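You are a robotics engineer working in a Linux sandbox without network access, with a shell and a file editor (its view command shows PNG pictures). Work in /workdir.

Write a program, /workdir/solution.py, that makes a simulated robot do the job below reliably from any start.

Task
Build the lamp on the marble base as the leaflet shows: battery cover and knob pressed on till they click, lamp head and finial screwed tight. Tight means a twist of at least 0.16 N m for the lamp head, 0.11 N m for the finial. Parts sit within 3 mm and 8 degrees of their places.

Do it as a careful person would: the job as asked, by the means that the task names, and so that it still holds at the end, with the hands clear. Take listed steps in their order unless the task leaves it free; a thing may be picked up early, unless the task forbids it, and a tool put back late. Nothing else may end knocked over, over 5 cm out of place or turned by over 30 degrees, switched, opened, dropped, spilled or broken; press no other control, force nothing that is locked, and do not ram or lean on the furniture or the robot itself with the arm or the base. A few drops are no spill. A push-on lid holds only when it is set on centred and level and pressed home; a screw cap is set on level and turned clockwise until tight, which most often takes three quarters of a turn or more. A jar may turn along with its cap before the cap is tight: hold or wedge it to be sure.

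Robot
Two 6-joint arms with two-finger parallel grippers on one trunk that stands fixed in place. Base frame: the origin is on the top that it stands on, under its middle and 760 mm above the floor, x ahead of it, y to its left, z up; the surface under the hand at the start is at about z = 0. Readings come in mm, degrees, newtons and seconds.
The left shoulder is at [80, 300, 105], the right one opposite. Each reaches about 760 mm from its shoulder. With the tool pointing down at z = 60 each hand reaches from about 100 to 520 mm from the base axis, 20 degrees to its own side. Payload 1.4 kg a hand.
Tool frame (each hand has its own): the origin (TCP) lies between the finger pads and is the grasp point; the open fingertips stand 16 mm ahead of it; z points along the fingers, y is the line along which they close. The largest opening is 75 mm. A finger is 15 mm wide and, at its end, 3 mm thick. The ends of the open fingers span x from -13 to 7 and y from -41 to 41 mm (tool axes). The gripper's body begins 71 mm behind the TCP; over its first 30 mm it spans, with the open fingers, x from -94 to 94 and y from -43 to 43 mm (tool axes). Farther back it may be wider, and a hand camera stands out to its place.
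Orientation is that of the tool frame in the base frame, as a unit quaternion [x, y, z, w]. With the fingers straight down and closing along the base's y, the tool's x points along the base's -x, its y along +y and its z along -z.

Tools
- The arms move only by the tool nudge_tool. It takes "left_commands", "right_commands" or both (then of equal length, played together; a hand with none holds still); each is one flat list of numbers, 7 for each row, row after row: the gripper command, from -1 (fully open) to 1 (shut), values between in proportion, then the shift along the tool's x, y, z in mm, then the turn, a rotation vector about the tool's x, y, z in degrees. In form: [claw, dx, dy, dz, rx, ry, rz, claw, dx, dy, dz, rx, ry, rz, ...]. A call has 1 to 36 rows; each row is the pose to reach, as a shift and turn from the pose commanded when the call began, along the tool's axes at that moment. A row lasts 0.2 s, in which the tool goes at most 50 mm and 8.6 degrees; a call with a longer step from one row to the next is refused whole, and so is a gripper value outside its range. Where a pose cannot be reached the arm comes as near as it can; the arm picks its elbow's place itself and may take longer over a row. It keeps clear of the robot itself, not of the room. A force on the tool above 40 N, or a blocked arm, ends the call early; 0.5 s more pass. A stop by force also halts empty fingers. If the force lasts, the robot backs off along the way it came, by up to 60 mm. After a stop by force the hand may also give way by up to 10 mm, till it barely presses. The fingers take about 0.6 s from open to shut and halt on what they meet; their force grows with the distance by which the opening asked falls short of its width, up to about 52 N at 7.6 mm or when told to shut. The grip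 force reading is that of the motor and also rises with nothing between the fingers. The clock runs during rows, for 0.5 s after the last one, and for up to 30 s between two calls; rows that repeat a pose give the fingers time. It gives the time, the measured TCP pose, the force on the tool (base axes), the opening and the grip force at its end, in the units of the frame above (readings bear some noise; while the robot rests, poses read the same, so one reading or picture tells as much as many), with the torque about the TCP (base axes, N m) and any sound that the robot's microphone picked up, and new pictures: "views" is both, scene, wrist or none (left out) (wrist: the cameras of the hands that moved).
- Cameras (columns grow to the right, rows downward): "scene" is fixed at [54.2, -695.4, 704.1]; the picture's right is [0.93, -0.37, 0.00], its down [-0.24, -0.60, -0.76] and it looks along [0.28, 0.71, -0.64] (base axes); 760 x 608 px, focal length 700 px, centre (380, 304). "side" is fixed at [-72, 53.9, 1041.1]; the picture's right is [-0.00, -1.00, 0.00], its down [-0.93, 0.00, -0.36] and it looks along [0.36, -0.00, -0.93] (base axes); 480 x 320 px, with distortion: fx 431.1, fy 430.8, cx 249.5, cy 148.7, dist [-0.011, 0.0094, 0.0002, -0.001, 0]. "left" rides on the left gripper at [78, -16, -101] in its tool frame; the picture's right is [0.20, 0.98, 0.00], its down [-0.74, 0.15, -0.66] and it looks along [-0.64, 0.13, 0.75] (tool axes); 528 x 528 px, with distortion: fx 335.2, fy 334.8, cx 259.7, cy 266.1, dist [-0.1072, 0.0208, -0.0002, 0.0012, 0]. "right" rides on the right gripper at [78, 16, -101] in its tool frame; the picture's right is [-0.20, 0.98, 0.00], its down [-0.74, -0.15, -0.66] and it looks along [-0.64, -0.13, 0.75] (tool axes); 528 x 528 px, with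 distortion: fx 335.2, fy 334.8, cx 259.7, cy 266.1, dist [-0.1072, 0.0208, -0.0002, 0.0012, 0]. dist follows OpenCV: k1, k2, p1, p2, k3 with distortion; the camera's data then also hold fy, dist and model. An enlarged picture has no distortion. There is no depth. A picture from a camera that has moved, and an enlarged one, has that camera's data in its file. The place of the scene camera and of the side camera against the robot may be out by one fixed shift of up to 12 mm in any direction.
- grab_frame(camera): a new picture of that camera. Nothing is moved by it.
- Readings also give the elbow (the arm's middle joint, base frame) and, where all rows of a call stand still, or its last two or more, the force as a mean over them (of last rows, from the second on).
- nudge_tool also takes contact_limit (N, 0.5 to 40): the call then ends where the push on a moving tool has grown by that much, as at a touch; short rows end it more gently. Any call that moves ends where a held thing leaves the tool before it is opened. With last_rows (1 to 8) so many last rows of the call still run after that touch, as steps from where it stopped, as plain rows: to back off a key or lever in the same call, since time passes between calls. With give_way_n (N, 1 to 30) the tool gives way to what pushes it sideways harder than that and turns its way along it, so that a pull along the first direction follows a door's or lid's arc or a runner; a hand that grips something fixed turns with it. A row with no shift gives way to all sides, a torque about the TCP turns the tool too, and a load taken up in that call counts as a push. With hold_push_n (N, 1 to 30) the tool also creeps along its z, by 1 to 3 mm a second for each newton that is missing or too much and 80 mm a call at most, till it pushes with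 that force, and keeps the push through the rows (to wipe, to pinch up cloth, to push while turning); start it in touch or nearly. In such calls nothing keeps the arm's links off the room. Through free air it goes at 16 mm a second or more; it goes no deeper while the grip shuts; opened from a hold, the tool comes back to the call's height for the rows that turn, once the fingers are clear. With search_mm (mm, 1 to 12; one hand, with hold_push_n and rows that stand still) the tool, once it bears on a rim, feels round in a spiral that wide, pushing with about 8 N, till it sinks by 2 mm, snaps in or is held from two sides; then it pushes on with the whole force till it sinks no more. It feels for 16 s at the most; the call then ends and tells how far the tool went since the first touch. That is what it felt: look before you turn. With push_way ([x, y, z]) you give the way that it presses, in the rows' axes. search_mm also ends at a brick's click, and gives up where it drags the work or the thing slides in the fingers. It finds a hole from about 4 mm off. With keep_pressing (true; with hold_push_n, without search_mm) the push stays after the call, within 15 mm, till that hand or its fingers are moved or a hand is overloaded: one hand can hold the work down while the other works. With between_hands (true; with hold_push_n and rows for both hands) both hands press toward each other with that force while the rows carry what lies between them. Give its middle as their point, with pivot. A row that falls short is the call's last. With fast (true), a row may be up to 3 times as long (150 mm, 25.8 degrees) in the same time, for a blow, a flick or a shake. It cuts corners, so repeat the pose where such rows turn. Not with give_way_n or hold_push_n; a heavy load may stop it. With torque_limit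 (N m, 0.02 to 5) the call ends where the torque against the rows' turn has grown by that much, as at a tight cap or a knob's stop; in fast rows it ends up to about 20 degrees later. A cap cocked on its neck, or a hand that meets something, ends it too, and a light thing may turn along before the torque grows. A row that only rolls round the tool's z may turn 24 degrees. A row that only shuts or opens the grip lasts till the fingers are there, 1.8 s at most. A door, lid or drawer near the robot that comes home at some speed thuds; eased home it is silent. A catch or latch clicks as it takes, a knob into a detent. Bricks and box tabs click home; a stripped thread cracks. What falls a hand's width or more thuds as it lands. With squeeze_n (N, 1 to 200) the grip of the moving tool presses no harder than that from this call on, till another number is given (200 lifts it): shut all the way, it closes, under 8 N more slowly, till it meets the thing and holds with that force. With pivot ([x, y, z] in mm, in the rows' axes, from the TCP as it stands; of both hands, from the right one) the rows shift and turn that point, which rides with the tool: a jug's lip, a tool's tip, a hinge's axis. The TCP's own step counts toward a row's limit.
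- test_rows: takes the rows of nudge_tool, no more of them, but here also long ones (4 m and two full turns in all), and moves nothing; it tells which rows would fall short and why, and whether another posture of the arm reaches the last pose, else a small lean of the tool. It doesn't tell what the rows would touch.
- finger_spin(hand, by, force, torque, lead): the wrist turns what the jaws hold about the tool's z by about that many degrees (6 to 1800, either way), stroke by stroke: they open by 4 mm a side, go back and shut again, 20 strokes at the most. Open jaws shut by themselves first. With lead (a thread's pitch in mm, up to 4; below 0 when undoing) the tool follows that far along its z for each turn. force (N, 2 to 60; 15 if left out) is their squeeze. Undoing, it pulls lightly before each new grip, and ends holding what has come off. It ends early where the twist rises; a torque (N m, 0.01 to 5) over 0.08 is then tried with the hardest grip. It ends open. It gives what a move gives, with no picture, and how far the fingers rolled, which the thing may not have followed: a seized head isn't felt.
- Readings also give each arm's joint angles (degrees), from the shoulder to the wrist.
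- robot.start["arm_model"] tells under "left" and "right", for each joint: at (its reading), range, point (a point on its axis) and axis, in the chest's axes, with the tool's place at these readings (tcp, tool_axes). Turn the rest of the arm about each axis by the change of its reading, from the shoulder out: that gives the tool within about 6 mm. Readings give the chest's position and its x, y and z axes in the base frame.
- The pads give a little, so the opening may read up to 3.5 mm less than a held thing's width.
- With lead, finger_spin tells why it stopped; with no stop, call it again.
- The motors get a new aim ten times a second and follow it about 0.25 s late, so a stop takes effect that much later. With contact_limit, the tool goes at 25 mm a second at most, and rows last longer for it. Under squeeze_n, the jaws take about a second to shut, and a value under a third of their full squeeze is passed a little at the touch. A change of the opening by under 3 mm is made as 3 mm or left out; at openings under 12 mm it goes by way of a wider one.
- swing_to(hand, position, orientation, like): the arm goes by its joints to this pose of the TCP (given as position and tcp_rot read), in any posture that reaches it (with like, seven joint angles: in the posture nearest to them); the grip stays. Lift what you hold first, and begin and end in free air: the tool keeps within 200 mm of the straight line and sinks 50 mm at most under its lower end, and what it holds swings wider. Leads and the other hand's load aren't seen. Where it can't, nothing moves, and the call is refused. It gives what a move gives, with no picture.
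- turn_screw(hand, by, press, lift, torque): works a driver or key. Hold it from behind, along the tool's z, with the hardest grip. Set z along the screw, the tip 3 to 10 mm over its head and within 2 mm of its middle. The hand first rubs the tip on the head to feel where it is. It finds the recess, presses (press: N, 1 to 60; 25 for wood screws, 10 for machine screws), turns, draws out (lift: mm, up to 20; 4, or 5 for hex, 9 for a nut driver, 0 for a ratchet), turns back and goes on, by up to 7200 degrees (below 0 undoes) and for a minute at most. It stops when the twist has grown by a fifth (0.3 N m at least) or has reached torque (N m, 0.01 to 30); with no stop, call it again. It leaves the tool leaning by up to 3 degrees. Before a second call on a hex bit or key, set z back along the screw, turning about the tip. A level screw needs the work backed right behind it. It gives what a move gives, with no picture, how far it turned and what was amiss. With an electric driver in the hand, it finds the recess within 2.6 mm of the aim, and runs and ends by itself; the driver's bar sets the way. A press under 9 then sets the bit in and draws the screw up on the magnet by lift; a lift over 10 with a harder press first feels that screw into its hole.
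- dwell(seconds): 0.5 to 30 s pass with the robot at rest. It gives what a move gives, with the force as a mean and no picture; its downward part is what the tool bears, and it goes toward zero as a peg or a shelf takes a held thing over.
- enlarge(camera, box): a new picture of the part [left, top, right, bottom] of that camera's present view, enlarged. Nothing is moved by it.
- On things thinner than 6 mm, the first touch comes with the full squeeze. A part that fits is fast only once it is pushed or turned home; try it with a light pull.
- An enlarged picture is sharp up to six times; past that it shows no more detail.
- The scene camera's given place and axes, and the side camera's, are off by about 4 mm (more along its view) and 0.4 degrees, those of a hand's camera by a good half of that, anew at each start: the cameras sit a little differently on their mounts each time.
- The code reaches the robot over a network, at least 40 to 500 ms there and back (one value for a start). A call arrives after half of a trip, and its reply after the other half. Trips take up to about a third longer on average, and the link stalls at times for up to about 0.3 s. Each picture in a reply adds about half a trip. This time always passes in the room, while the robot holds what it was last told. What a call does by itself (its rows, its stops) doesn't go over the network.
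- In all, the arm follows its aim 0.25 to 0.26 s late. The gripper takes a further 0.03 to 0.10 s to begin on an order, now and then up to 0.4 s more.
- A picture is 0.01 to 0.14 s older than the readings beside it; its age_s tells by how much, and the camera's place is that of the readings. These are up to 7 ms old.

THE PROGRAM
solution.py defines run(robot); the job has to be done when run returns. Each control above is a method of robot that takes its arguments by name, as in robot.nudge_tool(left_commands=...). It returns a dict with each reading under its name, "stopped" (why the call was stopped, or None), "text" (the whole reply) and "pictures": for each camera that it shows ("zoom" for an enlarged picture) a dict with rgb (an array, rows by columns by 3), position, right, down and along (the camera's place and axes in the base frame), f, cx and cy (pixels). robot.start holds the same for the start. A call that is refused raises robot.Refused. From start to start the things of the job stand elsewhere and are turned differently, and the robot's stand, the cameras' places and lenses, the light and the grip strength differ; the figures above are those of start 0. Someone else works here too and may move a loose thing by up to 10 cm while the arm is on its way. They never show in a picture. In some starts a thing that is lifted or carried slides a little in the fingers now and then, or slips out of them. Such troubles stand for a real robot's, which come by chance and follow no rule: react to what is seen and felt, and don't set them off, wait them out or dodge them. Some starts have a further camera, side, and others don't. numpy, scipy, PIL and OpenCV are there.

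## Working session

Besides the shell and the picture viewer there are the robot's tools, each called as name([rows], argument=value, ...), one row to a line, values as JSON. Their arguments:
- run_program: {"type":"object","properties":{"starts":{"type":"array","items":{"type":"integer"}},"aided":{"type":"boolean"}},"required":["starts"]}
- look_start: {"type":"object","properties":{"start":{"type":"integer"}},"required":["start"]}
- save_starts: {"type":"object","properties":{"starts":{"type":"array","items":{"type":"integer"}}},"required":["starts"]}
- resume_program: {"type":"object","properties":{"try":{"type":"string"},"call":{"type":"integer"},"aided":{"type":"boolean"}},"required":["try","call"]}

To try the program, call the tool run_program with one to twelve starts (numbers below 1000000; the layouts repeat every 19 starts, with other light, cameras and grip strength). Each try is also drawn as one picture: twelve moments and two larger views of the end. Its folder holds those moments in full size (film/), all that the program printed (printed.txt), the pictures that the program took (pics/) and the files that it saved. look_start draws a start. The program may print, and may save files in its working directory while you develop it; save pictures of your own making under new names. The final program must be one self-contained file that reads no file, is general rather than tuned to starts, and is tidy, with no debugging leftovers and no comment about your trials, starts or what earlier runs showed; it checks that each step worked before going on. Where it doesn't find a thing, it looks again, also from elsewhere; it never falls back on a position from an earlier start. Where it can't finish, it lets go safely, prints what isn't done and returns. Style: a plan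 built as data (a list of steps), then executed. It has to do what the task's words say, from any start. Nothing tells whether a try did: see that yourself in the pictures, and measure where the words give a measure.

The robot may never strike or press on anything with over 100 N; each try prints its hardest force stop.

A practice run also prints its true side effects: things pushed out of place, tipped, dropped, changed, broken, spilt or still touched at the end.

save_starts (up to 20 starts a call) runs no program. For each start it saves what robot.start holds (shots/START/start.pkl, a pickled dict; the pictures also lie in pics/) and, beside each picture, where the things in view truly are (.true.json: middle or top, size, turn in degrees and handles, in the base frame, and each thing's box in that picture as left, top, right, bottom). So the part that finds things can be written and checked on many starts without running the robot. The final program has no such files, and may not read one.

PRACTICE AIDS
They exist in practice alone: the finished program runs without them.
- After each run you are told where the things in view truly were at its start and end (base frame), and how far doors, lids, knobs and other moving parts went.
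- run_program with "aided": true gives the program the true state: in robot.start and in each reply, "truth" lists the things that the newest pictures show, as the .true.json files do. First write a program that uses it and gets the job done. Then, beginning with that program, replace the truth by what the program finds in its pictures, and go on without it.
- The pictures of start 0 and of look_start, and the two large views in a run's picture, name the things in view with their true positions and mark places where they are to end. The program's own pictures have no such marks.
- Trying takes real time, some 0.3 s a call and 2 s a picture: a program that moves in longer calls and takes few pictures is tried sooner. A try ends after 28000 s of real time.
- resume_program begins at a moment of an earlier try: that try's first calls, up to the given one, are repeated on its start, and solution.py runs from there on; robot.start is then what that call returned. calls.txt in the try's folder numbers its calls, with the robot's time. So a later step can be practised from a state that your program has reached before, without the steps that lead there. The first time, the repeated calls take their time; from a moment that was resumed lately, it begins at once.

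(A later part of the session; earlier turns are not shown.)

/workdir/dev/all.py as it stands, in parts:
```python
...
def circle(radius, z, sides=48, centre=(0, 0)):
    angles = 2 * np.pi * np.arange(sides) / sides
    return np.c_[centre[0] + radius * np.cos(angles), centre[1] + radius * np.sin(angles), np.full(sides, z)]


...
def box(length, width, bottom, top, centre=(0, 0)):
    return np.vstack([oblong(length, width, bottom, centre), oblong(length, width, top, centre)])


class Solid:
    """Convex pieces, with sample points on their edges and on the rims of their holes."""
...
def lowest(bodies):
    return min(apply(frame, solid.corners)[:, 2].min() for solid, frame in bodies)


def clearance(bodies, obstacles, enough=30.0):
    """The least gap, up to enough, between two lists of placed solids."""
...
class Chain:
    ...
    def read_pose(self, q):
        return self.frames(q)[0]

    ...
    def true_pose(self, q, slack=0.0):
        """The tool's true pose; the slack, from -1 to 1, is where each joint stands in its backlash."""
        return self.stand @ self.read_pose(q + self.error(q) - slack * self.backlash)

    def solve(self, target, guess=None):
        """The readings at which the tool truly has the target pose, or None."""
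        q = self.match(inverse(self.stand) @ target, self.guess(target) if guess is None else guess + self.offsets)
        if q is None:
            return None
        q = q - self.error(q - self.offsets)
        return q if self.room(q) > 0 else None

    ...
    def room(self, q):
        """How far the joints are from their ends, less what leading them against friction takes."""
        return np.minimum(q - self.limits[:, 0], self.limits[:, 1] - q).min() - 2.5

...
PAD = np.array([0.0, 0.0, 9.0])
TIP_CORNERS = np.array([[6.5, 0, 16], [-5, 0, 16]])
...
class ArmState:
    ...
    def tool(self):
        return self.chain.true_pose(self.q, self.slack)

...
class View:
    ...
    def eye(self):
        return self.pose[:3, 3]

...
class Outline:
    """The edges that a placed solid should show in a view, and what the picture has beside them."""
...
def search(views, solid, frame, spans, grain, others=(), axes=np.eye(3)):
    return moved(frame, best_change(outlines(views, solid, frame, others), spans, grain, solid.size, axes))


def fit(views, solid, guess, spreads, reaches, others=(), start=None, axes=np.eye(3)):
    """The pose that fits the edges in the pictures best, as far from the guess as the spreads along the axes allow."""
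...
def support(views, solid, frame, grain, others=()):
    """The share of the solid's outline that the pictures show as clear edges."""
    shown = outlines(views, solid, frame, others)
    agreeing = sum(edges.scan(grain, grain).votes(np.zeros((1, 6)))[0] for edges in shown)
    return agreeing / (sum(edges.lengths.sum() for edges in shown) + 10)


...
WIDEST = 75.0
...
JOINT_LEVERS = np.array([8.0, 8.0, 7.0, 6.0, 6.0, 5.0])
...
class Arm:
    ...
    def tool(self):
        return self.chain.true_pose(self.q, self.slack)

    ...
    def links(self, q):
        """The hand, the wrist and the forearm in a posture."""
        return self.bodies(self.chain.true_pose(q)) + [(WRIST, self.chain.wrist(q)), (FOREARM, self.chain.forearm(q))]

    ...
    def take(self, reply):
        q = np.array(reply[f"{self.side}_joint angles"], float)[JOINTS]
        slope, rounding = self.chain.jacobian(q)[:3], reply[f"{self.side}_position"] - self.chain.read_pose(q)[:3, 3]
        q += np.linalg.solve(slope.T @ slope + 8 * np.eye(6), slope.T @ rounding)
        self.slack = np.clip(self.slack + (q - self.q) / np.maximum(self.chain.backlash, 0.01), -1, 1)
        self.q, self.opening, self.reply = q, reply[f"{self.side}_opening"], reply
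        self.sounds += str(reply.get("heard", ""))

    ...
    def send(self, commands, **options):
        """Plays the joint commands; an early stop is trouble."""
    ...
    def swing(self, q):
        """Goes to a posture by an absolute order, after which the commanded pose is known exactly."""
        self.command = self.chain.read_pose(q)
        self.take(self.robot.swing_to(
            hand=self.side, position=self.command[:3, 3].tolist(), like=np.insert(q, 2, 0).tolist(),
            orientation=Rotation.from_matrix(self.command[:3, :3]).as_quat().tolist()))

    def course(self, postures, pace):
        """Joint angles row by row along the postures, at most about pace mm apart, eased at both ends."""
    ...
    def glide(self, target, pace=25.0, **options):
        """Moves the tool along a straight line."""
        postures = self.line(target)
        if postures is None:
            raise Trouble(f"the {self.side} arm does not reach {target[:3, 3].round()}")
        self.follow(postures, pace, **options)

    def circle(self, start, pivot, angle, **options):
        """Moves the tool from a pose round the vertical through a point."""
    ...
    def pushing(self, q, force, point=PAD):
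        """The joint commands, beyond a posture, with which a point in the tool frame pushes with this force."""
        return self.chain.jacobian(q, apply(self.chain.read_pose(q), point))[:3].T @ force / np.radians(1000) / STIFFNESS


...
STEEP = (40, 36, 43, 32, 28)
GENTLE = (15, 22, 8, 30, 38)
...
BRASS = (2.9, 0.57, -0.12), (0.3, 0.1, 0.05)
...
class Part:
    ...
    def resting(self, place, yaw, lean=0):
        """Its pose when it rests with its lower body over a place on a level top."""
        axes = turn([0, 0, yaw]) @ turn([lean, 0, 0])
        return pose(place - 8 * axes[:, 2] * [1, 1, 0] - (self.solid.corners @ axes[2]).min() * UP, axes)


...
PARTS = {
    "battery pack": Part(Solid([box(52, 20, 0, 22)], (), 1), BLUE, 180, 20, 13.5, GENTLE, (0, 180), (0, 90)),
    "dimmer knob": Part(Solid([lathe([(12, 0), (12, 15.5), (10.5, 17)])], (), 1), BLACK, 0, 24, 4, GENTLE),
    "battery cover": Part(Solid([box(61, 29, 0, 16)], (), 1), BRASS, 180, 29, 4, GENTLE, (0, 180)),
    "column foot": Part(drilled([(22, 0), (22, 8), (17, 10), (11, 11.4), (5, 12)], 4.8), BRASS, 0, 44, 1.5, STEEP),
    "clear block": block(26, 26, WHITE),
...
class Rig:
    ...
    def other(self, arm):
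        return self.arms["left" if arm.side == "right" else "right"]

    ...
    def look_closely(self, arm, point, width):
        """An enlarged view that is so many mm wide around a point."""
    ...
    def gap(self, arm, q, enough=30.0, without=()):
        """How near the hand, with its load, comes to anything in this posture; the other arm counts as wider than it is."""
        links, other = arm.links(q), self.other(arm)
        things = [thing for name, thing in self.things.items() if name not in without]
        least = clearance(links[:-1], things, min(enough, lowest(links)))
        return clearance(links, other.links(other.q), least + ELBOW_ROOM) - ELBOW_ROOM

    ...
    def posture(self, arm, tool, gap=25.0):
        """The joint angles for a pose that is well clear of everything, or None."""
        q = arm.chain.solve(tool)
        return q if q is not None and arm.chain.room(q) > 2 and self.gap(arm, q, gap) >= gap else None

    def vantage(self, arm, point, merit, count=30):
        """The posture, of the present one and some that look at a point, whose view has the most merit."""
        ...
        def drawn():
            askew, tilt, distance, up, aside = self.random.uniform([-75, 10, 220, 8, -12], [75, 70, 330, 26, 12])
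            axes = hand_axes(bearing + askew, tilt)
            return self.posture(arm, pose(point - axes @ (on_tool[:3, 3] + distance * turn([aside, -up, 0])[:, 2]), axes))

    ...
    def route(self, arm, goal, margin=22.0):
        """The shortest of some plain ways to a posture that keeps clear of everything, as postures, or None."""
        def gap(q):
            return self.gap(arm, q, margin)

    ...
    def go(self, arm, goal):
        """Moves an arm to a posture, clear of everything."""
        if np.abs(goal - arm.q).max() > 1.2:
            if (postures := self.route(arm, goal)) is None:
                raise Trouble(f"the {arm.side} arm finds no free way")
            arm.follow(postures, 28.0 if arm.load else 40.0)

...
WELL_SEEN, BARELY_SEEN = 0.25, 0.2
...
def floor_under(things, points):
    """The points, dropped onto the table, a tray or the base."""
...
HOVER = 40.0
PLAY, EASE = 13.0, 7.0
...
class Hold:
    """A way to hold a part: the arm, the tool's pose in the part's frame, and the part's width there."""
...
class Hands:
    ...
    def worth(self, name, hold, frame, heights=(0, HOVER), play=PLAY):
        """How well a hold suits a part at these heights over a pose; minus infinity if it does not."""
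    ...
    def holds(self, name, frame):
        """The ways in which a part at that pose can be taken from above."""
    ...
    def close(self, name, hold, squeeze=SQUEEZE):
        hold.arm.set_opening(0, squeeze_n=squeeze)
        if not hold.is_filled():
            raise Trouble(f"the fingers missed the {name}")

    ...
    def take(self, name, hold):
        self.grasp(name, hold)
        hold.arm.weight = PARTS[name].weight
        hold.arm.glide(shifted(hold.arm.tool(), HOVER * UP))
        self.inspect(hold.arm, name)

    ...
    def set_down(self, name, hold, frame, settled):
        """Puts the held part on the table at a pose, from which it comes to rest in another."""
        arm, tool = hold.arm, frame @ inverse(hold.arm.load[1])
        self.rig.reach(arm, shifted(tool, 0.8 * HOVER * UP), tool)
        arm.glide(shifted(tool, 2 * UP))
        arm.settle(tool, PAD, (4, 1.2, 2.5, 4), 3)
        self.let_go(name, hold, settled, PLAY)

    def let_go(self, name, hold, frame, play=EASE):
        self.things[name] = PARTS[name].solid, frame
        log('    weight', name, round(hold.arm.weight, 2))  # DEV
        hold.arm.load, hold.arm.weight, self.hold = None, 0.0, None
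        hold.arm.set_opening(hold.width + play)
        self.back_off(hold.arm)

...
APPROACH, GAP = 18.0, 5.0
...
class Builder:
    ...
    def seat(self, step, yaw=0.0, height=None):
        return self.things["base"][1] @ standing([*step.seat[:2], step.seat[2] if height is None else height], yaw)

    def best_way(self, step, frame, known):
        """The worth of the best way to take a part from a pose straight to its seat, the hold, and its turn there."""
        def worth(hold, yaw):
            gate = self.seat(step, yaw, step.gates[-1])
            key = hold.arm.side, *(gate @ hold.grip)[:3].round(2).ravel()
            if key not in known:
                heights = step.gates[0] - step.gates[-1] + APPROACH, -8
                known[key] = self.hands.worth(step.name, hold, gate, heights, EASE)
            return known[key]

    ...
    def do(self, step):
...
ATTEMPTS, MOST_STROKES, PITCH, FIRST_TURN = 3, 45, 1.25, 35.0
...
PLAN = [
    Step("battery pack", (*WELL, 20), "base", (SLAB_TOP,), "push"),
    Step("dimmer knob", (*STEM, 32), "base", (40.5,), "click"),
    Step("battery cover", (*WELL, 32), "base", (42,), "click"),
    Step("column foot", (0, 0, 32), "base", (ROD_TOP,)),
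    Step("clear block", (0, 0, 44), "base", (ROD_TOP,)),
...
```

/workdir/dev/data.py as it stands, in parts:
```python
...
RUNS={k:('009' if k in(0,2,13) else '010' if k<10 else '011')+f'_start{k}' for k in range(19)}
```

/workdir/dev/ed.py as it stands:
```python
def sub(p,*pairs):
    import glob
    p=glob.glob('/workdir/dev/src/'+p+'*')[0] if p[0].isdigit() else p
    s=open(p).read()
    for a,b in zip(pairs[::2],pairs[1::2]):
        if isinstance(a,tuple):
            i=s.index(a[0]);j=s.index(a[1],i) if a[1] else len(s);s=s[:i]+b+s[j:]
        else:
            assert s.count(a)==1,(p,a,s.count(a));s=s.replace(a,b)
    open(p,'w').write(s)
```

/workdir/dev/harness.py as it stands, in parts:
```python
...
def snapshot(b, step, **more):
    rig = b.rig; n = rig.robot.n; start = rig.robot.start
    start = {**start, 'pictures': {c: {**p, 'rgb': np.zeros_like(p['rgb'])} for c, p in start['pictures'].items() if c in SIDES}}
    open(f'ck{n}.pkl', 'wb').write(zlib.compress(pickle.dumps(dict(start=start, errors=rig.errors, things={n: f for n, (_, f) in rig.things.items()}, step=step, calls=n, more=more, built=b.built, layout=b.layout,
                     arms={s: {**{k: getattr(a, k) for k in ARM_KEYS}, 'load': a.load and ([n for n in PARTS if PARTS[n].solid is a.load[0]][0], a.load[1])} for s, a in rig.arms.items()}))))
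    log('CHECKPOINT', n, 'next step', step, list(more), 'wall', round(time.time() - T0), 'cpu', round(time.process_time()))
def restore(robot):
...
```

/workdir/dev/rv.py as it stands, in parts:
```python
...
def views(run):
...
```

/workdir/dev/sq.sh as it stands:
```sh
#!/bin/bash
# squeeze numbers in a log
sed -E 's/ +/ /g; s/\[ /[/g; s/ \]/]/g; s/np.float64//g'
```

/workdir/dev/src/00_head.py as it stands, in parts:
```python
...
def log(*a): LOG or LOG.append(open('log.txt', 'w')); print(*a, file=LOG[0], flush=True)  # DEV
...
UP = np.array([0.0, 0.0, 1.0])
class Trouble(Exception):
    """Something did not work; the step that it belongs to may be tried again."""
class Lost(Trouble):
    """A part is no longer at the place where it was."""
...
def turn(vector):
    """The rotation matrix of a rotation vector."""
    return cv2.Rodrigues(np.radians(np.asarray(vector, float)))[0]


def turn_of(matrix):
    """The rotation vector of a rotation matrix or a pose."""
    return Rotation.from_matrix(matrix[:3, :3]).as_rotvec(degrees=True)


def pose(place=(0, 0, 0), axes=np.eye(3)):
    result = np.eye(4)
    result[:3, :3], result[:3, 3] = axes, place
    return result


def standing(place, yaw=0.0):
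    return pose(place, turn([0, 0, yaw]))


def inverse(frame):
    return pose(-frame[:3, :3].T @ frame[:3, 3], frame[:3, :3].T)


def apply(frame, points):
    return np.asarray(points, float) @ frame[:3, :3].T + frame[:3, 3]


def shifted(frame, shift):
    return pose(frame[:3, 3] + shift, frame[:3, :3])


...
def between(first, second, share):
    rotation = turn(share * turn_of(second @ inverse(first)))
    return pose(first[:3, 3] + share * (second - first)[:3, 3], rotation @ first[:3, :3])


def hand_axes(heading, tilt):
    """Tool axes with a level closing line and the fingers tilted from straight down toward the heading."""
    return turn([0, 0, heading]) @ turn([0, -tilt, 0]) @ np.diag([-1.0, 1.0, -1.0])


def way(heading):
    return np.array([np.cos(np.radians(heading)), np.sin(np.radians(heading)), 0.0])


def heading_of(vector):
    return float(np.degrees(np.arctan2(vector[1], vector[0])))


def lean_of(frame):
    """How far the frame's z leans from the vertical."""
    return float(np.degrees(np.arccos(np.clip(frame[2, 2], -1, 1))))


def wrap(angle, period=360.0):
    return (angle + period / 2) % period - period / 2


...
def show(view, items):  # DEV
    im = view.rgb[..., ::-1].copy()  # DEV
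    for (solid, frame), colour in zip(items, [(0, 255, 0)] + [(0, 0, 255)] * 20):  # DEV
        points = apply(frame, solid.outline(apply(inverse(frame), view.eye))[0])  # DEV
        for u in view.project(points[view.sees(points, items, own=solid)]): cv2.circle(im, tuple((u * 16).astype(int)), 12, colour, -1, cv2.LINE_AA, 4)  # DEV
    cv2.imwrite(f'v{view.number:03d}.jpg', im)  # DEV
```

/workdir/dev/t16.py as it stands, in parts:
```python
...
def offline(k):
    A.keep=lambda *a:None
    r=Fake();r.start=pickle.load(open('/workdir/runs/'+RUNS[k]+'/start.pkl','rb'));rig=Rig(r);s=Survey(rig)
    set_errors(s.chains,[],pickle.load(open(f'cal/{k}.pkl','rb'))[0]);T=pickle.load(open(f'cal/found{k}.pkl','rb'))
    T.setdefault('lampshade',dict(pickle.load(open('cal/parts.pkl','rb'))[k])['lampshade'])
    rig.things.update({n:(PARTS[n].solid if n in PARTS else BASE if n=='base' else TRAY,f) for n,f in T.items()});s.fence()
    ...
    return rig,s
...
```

View /workdir/dev/m.jpg

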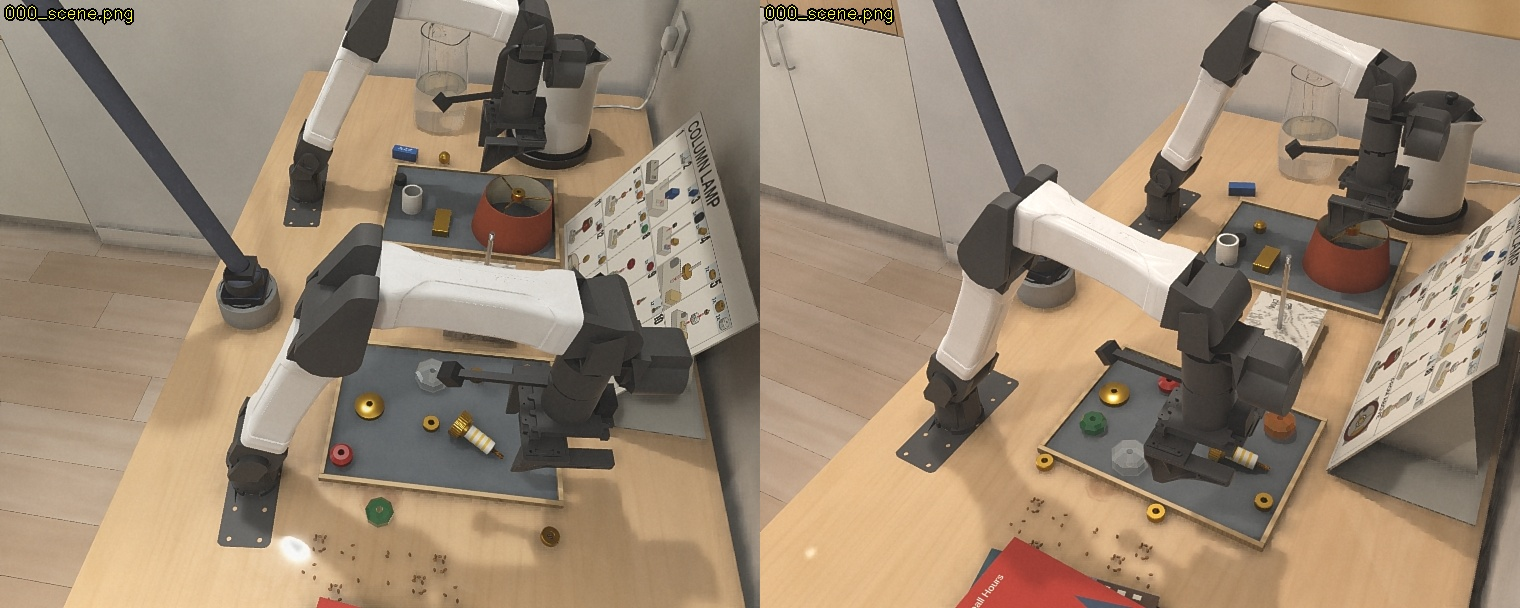

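```bash
cd /workdir/dev && cat > t29.py <<'E'
from t16 import *
import json
for k in range(19):
    T=pickle.load(open(f'cal/found{k}.pkl','rb'));seen={}
    for f in glob.glob(f'../shots/{k}/**/*.true.json',recursive=True):
        d=json.load(open(f));d=d if isinstance(d,list) else d.get('things',d)
        for t in d:seen[t['name']]=t
    fh=open(f'../runs/{RUNS[k]}/views.pkl','rb')
    while 1:
        try:v=pickle.load(fh)
        except EOFError:break
        for t in v['truth'] or []:seen[t['name']]=t
    if k==0:print({n:t for n,t in seen.items() if 'jug' in n or 'kettle' in n},list(seen)[14:])
    b=seen['marble lamp base'];B=standing([*b['middle'][:2],0],b[[x for x in b if 'turn' in x][0]]+90);o=[]
    for n,t in seen.items():
        if any(w in n for w in('jug','kettle','mug','cup')):o.append((n[-6:],*apply(inverse(B),t.get('middle') or t.get('top'))[:2].round(),round(wrap(t[[x for x in t if 'turn' in x][0]]-heading_of(B[:3,0])))))
    print(k,(inverse(T['base'])@T['left tray'])[:2,3].round(),round(heading_of((inverse(T['base'])@T['left tray'])[:3,0])),sorted(o))
E
python3 t29.py | ./sq.sh | sed 's/array//g; s/\.0//g; s/[(),]//g' | cut -c1-900
```

```text
{} ['marble lamp base' 'poetry book']Traceback (most recent call last):
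  File "/workdir/dev/t29.py", line 14, in <module>
    b=seen['marble lamp base'];B=standing([*b['middle'][:2],0],b[[x for x in b if 'turn' in x][0]]+90);o=[]
                                            ~^^^^^^^^^^
KeyError: 'middle'
```

```bash
cd /workdir/dev && sed -i "s/b=seen\['marble lamp base'\];B=.*;o=\[\]/B=T['base'];o=[]/; s/t.get('middle') or t.get('top')/[v for x,v in t.items() if 'midd' in x or 'top' in x][0]/; s/if k==0:print/if k==5:print/" t29.py; python3 t29.py | ./sq.sh | sed 's/array//g; s/\.0//g; s/[(),]//g' | cut -c1-900
```

```text
0 [-43. 233.] 0 []Traceback (most recent call last):
  File "/workdir/dev/t29.py", line 16, in <module>
    if any(w in n for w in('jug','kettle','mug','cup')):o.append((n[-6:],*apply(inverse(B),[v for x,v in t.items() if 'midd' in x or 'top' in x][0])[:2].round(),round(wrap(t[[x for x in t if 'turn' in x][0]]-heading_of(B[:3,0])))))
                                                                          ~~~~~^^^^^^^^^^^^^^^^^^^^^^^^^^^^^^^^^^^^^^^^^^^^^^^^^^^^^^^^^^^^^^^^^^^^^
  File "/workdir/dev/all.py", line 62, in apply
    return np.asarray(points, float) @ frame[:3, :3].T + frame[:3, 3]
           ~~~~~~~~~~~~~~~~~~~~~~~~~~^~~~~~~~~~~~~~~~~
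ValueError: matmul: Input operand 1 has a mismatch in its core dimension 0, with gufunc signature (n?,k),(k,m?)->(n?,m?) (size 3 is different from 2)
```

```bash
cd /workdir/dev && sed -i "s/\[v for x,v in t.items() if 'midd' in x or 'top' in x\]\[0\]/[*[v for x,v in t.items() if 'midd' in x or 'top' in x][0][:2],0]/" t29.py; python3 t29.py | ./sq.sh | sed 's/array//g; s/\.0//g; s/[(),]//g' | cut -c1-700
```

```text
0 [-43. 233.] 0 []Traceback (most recent call last):
  File "/workdir/dev/t29.py", line 16, in <module>
    if any(w in n for w in('jug','kettle','mug','cup')):o.append((n[-6:],*apply(inverse(B),[*[v for x,v in t.items() if 'midd' in x or 'top' in x][0][:2],0])[:2].round(),round(wrap(t[[x for x in t if 'turn' in x][0]]-heading_of(B[:3,0])))))
                                                                                                                                                                                       ~~~~~~~~~~~~~~~~~~~~~~~~~~~~~^^^
IndexError: list index out of range
```

```bash
cd /workdir/dev && cat > t29.py <<'E'
from t16 import *
import json
first=True
for k in range(19):
    T=pickle.load(open(f'cal/found{k}.pkl','rb'));seen={}
    fh=open(f'../runs/{RUNS[k]}/views.pkl','rb')
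    while 1:
        try:v=pickle.load(fh)
        except EOFError:break
        for t in v['truth'] or []:seen[t['name']]=t
    B=T['base'];o=[]
    for n,t in sorted(seen.items()):
        if any(w in n for w in('jug','kettle','mug','cup','book')):
            if first and 'jug' in n:print(t);first=False
            p=[v for x,v in t.items() if isinstance(v,list) and len(v) in(2,3)][0];a=[v for x,v in t.items() if x in('yaw','turn','turned','yaw_deg')]
            o.append((n[-6:],*apply(inverse(B),[*p[:2],0])[:2].round(),a and round(wrap(a[0]-heading_of(B[:3,0])))))
    print(k,(inverse(T['base'])@T['left tray'])[:2,3].round(),o)
E
python3 t29.py | ./sq.sh | sed 's/array//g; s/\.0//g; s/[(),]//g' | cut -c1-500
```

```text
0 [-43. 233.] ['y book' -63 -570 86]
1 [-30. 236.] ['kettle' 85 492 166]
{'name': 'water jug' 'centre': [221 615 105] 'size': [175 119 210] 'yaw': 114 'tilt': 0 'foot_top_z': [0 210] 'handles': [[188 688 134]]}
2 [-31. 236.] ['er jug' -141 555 110]
3 [-31. 236.] ['er jug' -130 551 109]
4 [-62. 221.] ['le lid' 113 475 [] 'y book' -84 -579 85]
5 [-39. 227.] ['le lid' 106 473 []]
6 [-30. 236.] ['le lid' 125 473 []]
7 [-48. 227.] ['le lid' 139 464 [] 'er jug' -101 549 107]
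8 [-38. 227.] ['y book' -92 -586 83]
9 [-30. 236.] ['y book' -77 -580 84]
10 [-39. 231.] ['y book' -51 -569 87]
11 [-42. 226.] ['le lid' 112 477 []]
12 [-36. 232.] []
13 [-31. 236.] ['le lid' 115 480 [] 'er jug' -128 557 109]
14 [-30. 236.] ['le lid' 115 478 []]
15 [-31. 236.] ['le lid' 126 466 []]
16 [-53. 222.] ['y book' -69 -567 86]
17 [-30. 236.] []
18 [-64. 234.] ['le lid' 108 488 []]
```

```bash
cd /workdir/dev && cat rv.py | cut -c1-250; cat > t25.py <<'E'
from t16 import *
from rv import views
rig,s=offline(14);b=Builder(rig,s);a=rig.arms['right'];c=a.chain
V=views('016_start14');v=V[-1] if isinstance(V,list) else V[0][-1]
for arm,st in zip(rig.arms.values(),v.states):arm.q=st.q
step=PLAN[11];b.things[step.name]=PARTS[step.name].solid,standing([338.9,-32.7,.7])
w,h,yaw=b.best_way(step,b.things[step.name][1],{})
goal=c.solve(shifted(b.things[step.name][1]@h.grip,HOVER*UP));print(goal,a.q,rig.arms['left'].q)
def who(q):
    L=a.links(q);o=[]
    for n,t in rig.things.items():
        for i,l in enumerate(L[:-1]):
            g=clearance([l],[t],40)
            if g<24:o.append((n,i,round(g)))
    return o,round(lowest(L)),round(rig.gap(a,q))
rig.arms['left'].q=rig.arms['left'].rest
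for sh in (0,.5,.7,.8,.9,.95,1):
    q=a.q+(goal-a.q)*sh;print(q.round(),c.true_pose(q)[:3,3].round(),who(q))
print(rig.route(a,goal))
E
OMP_NUM_THREADS=1 python3 t25.py; tail -22 ../runs/016_start14/log.txt | head -12 | ./sq.sh | cut -c1-200
```

```text
"""views of a run with the things and held parts of that moment"""
from data import *
def solid_of(n):
    return PARTS[n].solid if n in PARTS else BASE if n=='base' else None
def views(run):
    run='/workdir/runs/'+run;start=pickle.load(open(run+'/start.pkl','rb'))
    ch={h:Chain(start['arm_model'][h],pose(start['chest position'])) for h in SIDES};V=[]
    with open(run+'/views.pkl','rb') as f:
        while True:
            try:d=pickle.load(f)
            except EOFError:break
            st={h:ArmState(ch[h],*d['states'][h]) for h in ch};p={**d['picture'],'rgb':cv2.imdecode(d['picture']['rgb'],1)}
            v=View(p,st[d['side']],list(st.values()));v.side=d['side'];v.number=len(V);v.st=st
            v.things={n:(solid_of(n),F) for n,F in d['things'].items() if solid_of(n)};v.held=d['held'];V.append(v)
            if d['errors'] is not None: err=d['errors']
    set_errors(list(ch.values()),V,err);return V
[ 50.6    3.13 122.87  17.32 111.88  30.16] [  9.68 -35.61 100.3   65.    90.02  -0.4 ] [53.3  22.71 67.79 74.78 93.4  20.6 ]
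[ 10. -36. 100.  65.  90.  -0.] [ 275. -264.  290.] ([], 261, 30)
[ 30. -16. 112.  41. 101.  15.] [ 355. -152.  190.] ([], 174, 30)
[ 38.  -8. 116.  32. 105.  21.] [ 358. -101.  139.] ([], 123, 30)
[ 42.  -5. 118.  27. 108.  24.] [353. -77. 113.] ([('lamp head', 1, 15)], 96, 15)
[ 47.  -1. 121.  22. 110.  27.] [345. -54.  86.] ([('lamp head', 1, 8)], 69, 8)
[ 49.   1. 122.  20. 111.  29.] [339. -44.  72.] ([('base', 2, 24), ('lamp head', 1, 16)], 56, 16)
[ 51.   3. 123.  17. 112.  30.] [333. -34.  58.] ([('base', 1, 21), ('base', 2, 16), ('lamp head', 1, 24), ('lamp head', 2, 24)], 42, 16)
[array([ 50.6 ,  -8.87, 112.87,  27.32, 111.88,  30.16]), array([ 50.6 ,   3.13, 122.87,  17.32, 111.88,  30.16])]
 follow short [0.02 0.17 0.01 -0.04 -0.16 -0.07] ways [1. 1. -1. 1. -1. -1.] weight 0.0
 picture 12 left
 send left 13 116.0 [291.88 -7.75 161.36] lag [0.59 -1.34 0.27 -0.85 0.95 1.2] F [1.7, -1.7, 1.0] 75.0 
 follow short [0.01 0.04 -0.47 0.07 0.24 0.4] ways [1. -1. 1. -1. 1. 1.] weight 0.0
 picture 13 left
 found lamp head [338.93 -32.74 0.73] 0 0 0.55
 way -13.439472075323163 ('right', 42, (-5.9)) relay -inf
 send left 19 136.3 [274.92 268.14 289.46] lag [-0.12 -0.62 1.34 -1.56 -0.24 -0.46] F [1.4, -1.2, 1.6] 75.0 
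 follow short [-0.31 0.25 0.6 0.46 -0.49 -0.2] ways [-1. -1. 1. -1. -1. -1.] weight 0.0
 send left 10 146.3 [257.03 399.51 287.91] lag [-0.41 -0.62 1.19 -0.93 0.42 0.39] F [0.1, -0.7, 1.1] 75.0 
 follow short [0.13 -0. 0.31 -0.33 -0.38 0.] ways [-1. 0. 1. -1. 1. 0.] weight 0.0
 send left 11 156.5 [162.68 492.59 285.34] lag [-0.11 -0.48 0.89 0.92 -0.31 0.96] F [1.6, 0.8, 2.9] 75.0 
```

```bash
cd /workdir/dev && cat > /tmp/e.py <<'E'
import sys;sys.path.insert(0,'/workdir/dev')
from ed import sub
sub('10', '''    """Convex pieces, with sample points on their edges and on the rims of their holes."""

    def __init__(self, pieces, rims=(), spacing=1.5, faint_above=np.inf):
        self.corners = np.vstack(pieces)
''', '''    """Convex pieces, with sample points on their edges and on the rims of their holes.

    With a window, given by its radius and its height, the first piece is hollow and open at the top."""

    def __init__(self, pieces, rims=(), spacing=1.5, faint_above=np.inf, window=None):
        self.corners, self.window = np.vstack(pieces), window
''', '''            hidden |= np.maximum(enters, 0) < np.minimum(leaves, 1)
''', '''            hidden |= np.maximum(enters, 0) < np.minimum(leaves, 1)
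            if self.window and faces is self.faces[0] and eye[2] > self.window[1]:
                passing = points + (eye - points) * (self.window[1] - points[:, 2:]) / (eye[2] - points[:, 2:] + 1e-9)
                hidden &= np.maximum(np.hypot(*passing.T[:2]), np.hypot(*points.T[:2])) > self.window[0]
''')
sub('45', ('    def rows(', '    def swing('), '''    def send(self, commands, **options):
        """Plays the joint commands; an early stop is trouble."""
        poses = [self.command]
        for q in commands:
            last, target = poses[-1], self.chain.read_pose(q + self.pushing(q, self.weight * UP))
            step = inverse(last) @ target
            count = int(max(np.linalg.norm(step[:3, 3]) / 49, np.linalg.norm(turn_of(step)) / 8.4)) + 1
            poses += [between(last, target, (k + 1) / count) for k in range(count)]
        for first in range(1, len(poses), MOST_ROWS):
            targets = poses[first:first + MOST_ROWS]
            rows = [[1 - 2 * self.asked_opening / WIDEST, *row[:3, 3], *turn_of(row)] for row in inverse(self.command) @ targets]
            self.take(self.robot.nudge_tool(**{f"{self.side}_commands": np.ravel(rows).tolist()}, **options))
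            self.command = targets[-1]
            log('   send', self.side, len(rows), self.reply['time_s'], self.tool()[:3, 3], 'lag', commands[-1] - self.q, 'F', self.reply[self.side + '_wrist_force'], self.opening, self.reply['stopped'] or '', [(k, v) for k, v in self.reply.items() if not k.startswith(('left', 'right', 'chest', 'stopped', 'text', 'time_s', 'pictures', 'truth'))] or '')  # DEV
            behind = np.abs(turn_of(self.command @ inverse(self.chain.read_pose(self.q)))).max() > 25
            if behind: log('BEHIND', self.reply['text'][:600])  # DEV
            if reason := self.reply["stopped"] or behind and "it did not follow":
                self.swing(self.q)
                raise Stopped(f"the {self.side} arm was stopped: {reason}")

''', ('        self.take(self.robot.swing_to(', '    def course('), '''        with contextlib.suppress(self.robot.Refused):
            self.take(self.robot.swing_to(
                hand=self.side, position=self.command[:3, 3].tolist(), like=np.insert(q, 2, 0).tolist(),
                orientation=Rotation.from_matrix(self.command[:3, :3]).as_quat().tolist()))
            log('   swing', self.reply['time_s'], self.q - q)  # DEV

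''', 'WIDEST = 75.0', 'WIDEST, MOST_ROWS = 75.0, 36')
sub('00', 'import copy\n', 'import contextlib\nimport copy\n', ('class Lost(', '# ------'), '''class Stopped(Trouble):
    """A move ended early."""


''')
sub('55', ('        def drawn():', '        found = list('), '''        def drawn():
            askew, tilt, distance, up, aside = self.random.uniform([-75, 10, 220, 8, -12], [75, 70, 330, 26, 12])
            axes = hand_axes(bearing + askew, tilt) @ turn([0, 0, self.random.uniform(-roll, roll)])
            return self.posture(arm, pose(point - axes @ (on_tool[:3, 3] + distance * turn([aside, -up, 0])[:, 2]), axes))

''', 'merit, count=30):', 'merit, count=30, roll=0.0):',
('    def route(', '    def go('), '''    def lifted(self, arm, q):
        """Some postures in which the hand is higher than in this one."""
        postures = [arm.chain.solve(shifted(arm.chain.true_pose(q), height * UP), q) for height in (45, 90)]
        postures += [q - [0, back, up, tip, 0, 0] for back, up, tip in RAISINGS]
        return [each for each in postures if each is not None and arm.chain.room(each) > 0]

    def route(self, arm, goal, berths=BERTHS):
        """The shortest of some plain ways to a posture that keeps clear of everything, as postures, or None."""
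        def length(first, second):
            return np.linalg.norm((nodes[first] - nodes[second]) * JOINT_LEVERS)

        @functools.cache
        def gap(*q):
            return self.gap(arm, np.array(q), berths[0][0])

        @functools.cache
        def free(first, second, margin, growth):
            count = int(length(first, second) / 18) + 2
            for k in sorted(range(1, count + 1), key=lambda k: abs(k - count / 2)):
                q = nodes[first] + (nodes[second] - nodes[first]) * k / count
                if gap(*q) < min(margin, *(gap(*end) - 1.5 + growth * np.linalg.norm((q - end) * JOINT_LEVERS) for end in nodes[:2])):
                    return False
            return True

        raised = self.lifted(arm, arm.q)
        nodes = [arm.q, goal, arm.rest, *raised, *self.lifted(arm, goal)]
        paths = [[node for node in (0, first, middle, last, 1) if node is not None] for middle in (None, 2)
                 for first in (None, *range(3, 3 + len(raised))) for last in (None, *range(3 + len(raised), len(nodes)))]
        paths.sort(key=lambda path: sum(map(length, path, path[1:])) + 20 * len(path))
        for berth, path in itertools.product(berths, paths):
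            if all(free(*leg, *berth) for leg in itertools.pairwise(path)):
                if berth != BERTHS[0]: log('    narrow route', berth, path)  # DEV
                return [nodes[node] for node in path[1:]]
        return None

''', 'self.route(arm, goals[0]):', 'self.route(arm, goals[0], BERTHS[:2]):',
'RAISINGS = ', '''# The gaps that a way keeps, the best first: in full, and as they grow for each mm from an end that has less.
BERTHS = [(22, 0.1), (14, 0.03), (6, 0.0)]
RAISINGS = ''')
sub('60', '''            self.rig.go(self.rig.other(arm), self.rig.other(arm).rest)
''', '''            self.rig.rest()
''', '''near = np.vstack([circle(radius, 12, 16, place) for radius in (15, 35, 60, 90, 120)])''',
'''near = floor_under(things, np.vstack([circle(radius, 0, 16, place) for radius in (15, 35, 60, 90, 120)])) + 12 * UP''')
sub('55', '    def reach(', '''    def rest(self):
        """Sends both arms to rest, first the one that is nearer to it."""
        for arm in sorted(self.arms.values(), key=lambda arm: np.abs(arm.q - arm.rest)[0]):
            self.go(arm, arm.rest)

    def reach(''')
sub('50', ('PAST_TRAY =', 'UNSEEN'), '''PAST_TRAY = {"left": Solid([box(400, 200, 0, 270, (260, 265)), box(400, 200, 0, 215, (-100, 333))], spacing=15),
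             "right": Solid([box(700, 200, 0, 100, (0, -360))], spacing=15)}
''')
sub('52', 'GENTLE = (15, 22, 8, 30, 38)', 'GENTLE = (15, 22, 8, 30, 38, 0, 45)\nSQUARE = (0, 90, 180, 270)\nOVER_RIM = 7.5',
('    def grip(', '        corners, belly'), '''    def grip(self, heading, tilt, tips=None):
        """The tool's pose in the part's frame."""
        axes = hand_axes(heading, tilt)
        return pose(((tips or self.tips) - ((TIP_CORNERS - PAD) @ axes[2]).min()) * UP, axes) @ pose(-PAD)

    def grips(self, frame, raised=False):
        """For the part in this pose, each way to grip it: the tool's pose in its frame, its width there, and a cost."""
        if lean_of(frame) < 40:
            for (rank, tilt), heading in itertools.product(enumerate(self.tilts), self.headings):
                width = np.ptp(self.solid.corners @ way(heading + 90)) if self.period else self.width
                yield self.grip(heading, tilt, max(self.tips, OVER_RIM * raised)), width, rank + (width - self.width) / 6
            return
''', "lift = max(0, corners[:, 2].min() + 1.5 - belly[2]", "lift = max(0, corners[:, 2].min() + max(1.5, OVER_RIM * raised) - belly[2]",
'13.5, GENTLE, (0, 180), (0, 90))', '13.5, GENTLE, SQUARE, (0, 90))', '4, GENTLE, (0, 180))', '4, GENTLE, SQUARE)',
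'(circle(56, 78, 64), UP)])', '(circle(56, 78, 64), UP)], window=(55, 78))', 'leans=(102, 0))', 'leans=(102, 0), weight=1.3)')
sub('70', ('    def holds(', '    def close('), '''    def holds(self, name, frame):
        """The ways in which a part at that pose can be taken from above; where room is short, also cramped ones."""
        found = []
        for play, raised, extra in ((PLAY, False, 0), (EASE, False, 4), (PLAY, True, 7), (EASE, True, 11)):
            for arm, (grip, width, cost) in itertools.product(self.rig.arms.values(), PARTS[name].grips(frame, raised)):
                hold = Hold(arm, grip, width, play)
                hold.worth = self.worth(name, hold, frame, play=play) - 0.7 * cost - extra
                if hold.worth > -np.inf:
                    found.append(hold)
            if len(found) > 3:
                break
        return found

    def locate(self, arm, name, span):
        """Measures a part's pose, near where it is thought to be, in a close view."""
        part, frame, others = PARTS[name], self.things[name][1], self.others(name)
        view = self.rig.look_closely(arm, apply(frame, part.solid.middle), 2 * part.solid.bound + 2 * span + 10)
        yaw = float(part.period > 0 or lean_of(frame) > 20)
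        start = search([view], part.solid, frame, [span, span, 0, 0, 0, 0], 0.7, others, view.pose[:3, :3])
        seen = fit([view], part.solid, frame, [2, 2, 1.5, 0, 0, 4 * yaw], [1.5, 1, 0.6], others, start)
        sure = support([view], part.solid, seen, 0.4, others)
        log('    locate', name, (seen - frame)[:3, 3], turn_of(seen @ inverse(frame)), 'support', round(sure, 2), round(self.rival(view, name, seen), 2)); show(view, [(part.solid, seen)])  # DEV
        if sure < BARELY_SEEN or sure < self.rival(view, name, seen) - 0.05:
            raise Trouble(f"the {name} is not where it was")
        self.things[name] = part.solid, seen
        return seen

    def rival(self, view, name, frame):
        """How well the view shows the part at best if it is a good deal nearer or farther than at this pose."""
        solid, others, best = PARTS[name].solid, self.others(name), 0.0
        axes = turn(heading_of(frame[:3, 3] - view.eye) * UP)
        for far in (-45, -22, 22, 45, 70):
            guess = shifted(frame, far * axes[:, 0])
            if len(Outline(view, solid, guess, others)) > 0.5 * len(Outline(view, solid, frame, others)):
                guess = search([view], solid, guess, [11, 8, 2, 0, 0, 0], 1.0, others, axes)
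                best = max(best, support([view], solid, search([view], solid, guess, [1, 1, 1, 0, 0, 0], 0.4, others), 0.4, others))
        return best

''', '''    worth: float = 0.0
''', '''    play: float = PLAY          # how much wider the fingers open for it
    worth: float = 0.0
''', 'min(hold.width + PLAY, WIDEST)', 'min(hold.width + hold.play, WIDEST)', 'self.let_go(name, hold, settled, PLAY)', 'self.let_go(name, hold, settled, hold.play)')
sub('80', "self.rig.vantage(watcher, mouth, merit)))", "self.rig.vantage(watcher, mouth, merit, *((90, 125) if step.mouth else ()))))",
"- 18) * UP), 135))", "- 18) * UP), max(135, 2.2 * solid.radius)))",
"[2] < -1.5:", "[2] < (-0.7 if step.finish == \"screw\" else -1.5):", '177.5', '178',
'''            else:
                self.hands.set_down(step.name, hold, hold.origin, hold.origin)
''', '''            else:
                if self.is_near(step, frame):
                    hold.arm.glide(shifted(hold.arm.tool(), max(step.gates[0] + APPROACH - frame[2, 3], 5) * UP), 15)
                self.hands.set_down(step.name, hold, hold.origin, hold.origin)
''', '''        near_lamp = np.linalg.norm((frame - self.seat(step))[:2, 3]) < 15
        if not (near_lamp and''', '''        if not (self.is_near(step, frame) and''', '    def is_on(', '''    def is_near(self, step, frame):
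        return np.linalg.norm((frame - self.seat(step))[:2, 3]) < 15

    def is_on(''',
('            self.hands.close(step.name, hold, step.squeeze', '            change = arm'), '''            squeeze, limit = SQUEEZES[firm]
            self.hands.close(step.name, hold, squeeze)
            before, stopped = arm.tool(), False
            try:
                arm.circle(before, pivot, -sweep if stroke else -sweep / 2, push=0.7, free=False, torque_limit=limit)
            except Stopped:
                stopped = True
            if firm: self.rig.robot.grab_frame(camera='scene')  # DEV
''', 'firm += twist > step.tight or firm > 0', 'firm += stopped or firm > 0 or stroke > 32', "log('    STROKE', stroke, firm,", "log('    STROKE', stroke, SQUEEZES[firm], stopped,")
E
python3 /tmp/e.py && cat > e3.py <<'E'
JOBS = {2: [0], 15: [11, 12, 13, 14], 14: [11], 3: [0, 11, 12, 13, 14], 4: [11, 14], 9: [10], 11: [7]}
def run(robot):
    global SQUEEZES, ATTEMPTS
    b, ck = restore(robot); ATTEMPTS = 3
    try:
        for k in JOBS[ck['layout']]:
            if k < ck['step']: continue
            if ck['layout'] in (9, 11): PLAN[k].seat = (0, 0, 32)
            SQUEEZES = {(14, 11): [(9, .2), (9, .2), (9, .3), (14, .2), (14, .3), (14, .45), (20, .45), (20, .7), (30, .7), (30, 1), (45, 1.5), (45, 3)],
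                        (4, 14): [(14, .15), (14, .15), (14, .25), (20, .15), (20, .25), (20, .4), (30, .25), (30, .5), (45, .5), (45, 1), (52, 3)]}.get((ck['layout'], k), [(14, .2)] * 2 if k == 11 else [(18, .15)] * 2)
            log('STEP', PLAN[k].name); b.do(PLAN[k]); snapshot(b, k + 1)
    except Exception: log(traceback.format_exc()); print(traceback.format_exc()[-200:])
E
python3 build.py e3.py; (OMP_NUM_THREADS=1 python3 t16.py 2 9 > p1.txt 2>&1 &) ; OMP_NUM_THREADS=1 python3 t16.py 3 11; sleep 20; cat p1.txt; grep -h " weight [a-z]" ../runs/016*/log.txt | sort | tr -s ' ' | tr '\n' ';'
```

```text
1979 lines
3 31  batp NONE(relay 24 l>r15), dimk l0 14, batc l15 16, colf r40 11, cleb r40 10, firr r40 9, ambb r40 11, secr r40 10, greb r40 11, thir r40 10, redb r40 20, lamh r95 13, dift l42 11, laml l58 9, finf l44 13,
11 30  batp l15 14, dimk l22 16, batc l22 17, colf r40 9, cleb r40 10, firr r40 10, ambb r40 10, secr r40 19, greb r40 10, thir r40 10, redb r40 9, lamh r95 13, dift l42 12, laml l58 9, finf l44 13,
2 39  batp NONE(relay inf), dimk l8 12, batc l15 16, colf r40 11, cleb r40 12, firr r32 14, ambb r40 10, secr r40 10, greb r40 11, thir r36 19, redb r40 10, lamh r102 17, dift l42 11, laml l58 9, finf l44 13,
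9 29  batp l30 17, dimk l8 12, batc l15 18, colf r40 11, cleb l40 11, firr l40 10, ambb l40 10, secr r40 11, greb r40 11, thir l40 13, redb r40 19, lamh r88 14, dift l42 11, laml l58 9, finf l44 12,
 weight amber block 0.53; weight battery cover 0.28; weight battery pack 0.57; weight clear block 0.44; weight column foot 1.03; weight diffuser tube 0.12; weight dimmer knob 0.32; weight first ring 0.29; weight green block 0.39; weight lamp head 0.5; weight lamp head 0.59; weight lamp head 0.6; weight lamp head 1.46; weight lamp head 1.46; weight red bead 0.03; weight second ring 0.2; weight third ring 0.48;
```

```bash
cd /workdir/dev && cat > /tmp/e.py <<'E'
import sys;sys.path.insert(0,'/workdir/dev')
from ed import sub
sub('80', '''                return self.best_way(step, part.resting(place, yaw, lean), known)[0]
''', '''                there = part.resting(place, yaw, lean)
                handiness = len(self.hands.holds(step.name, there)) - 120 if lean else -np.inf
                return max(self.best_way(step, there, known)[0], handiness)
''')
sub('52', '4.8), BRASS, 0, 44, 1.5, STEEP),', '4.8), BRASS, 0, 44, 1.5, STEEP,\n                        weight=1.0),')
E
python3 /tmp/e.py; OMP_NUM_THREADS=1 python3 t16.py 2; python3 build.py e3.py
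```

```text
2 43  batp NONE(relay 104 l>l68), dimk l8 12, batc l15 16, colf r40 11, cleb r40 12, firr r32 14, ambb r40 10, secr r40 10, greb r40 11, thir r36 19, redb r40 10, lamh r102 17, dift l42 11, laml l58 9, finf l44 13,
1982 lines
```

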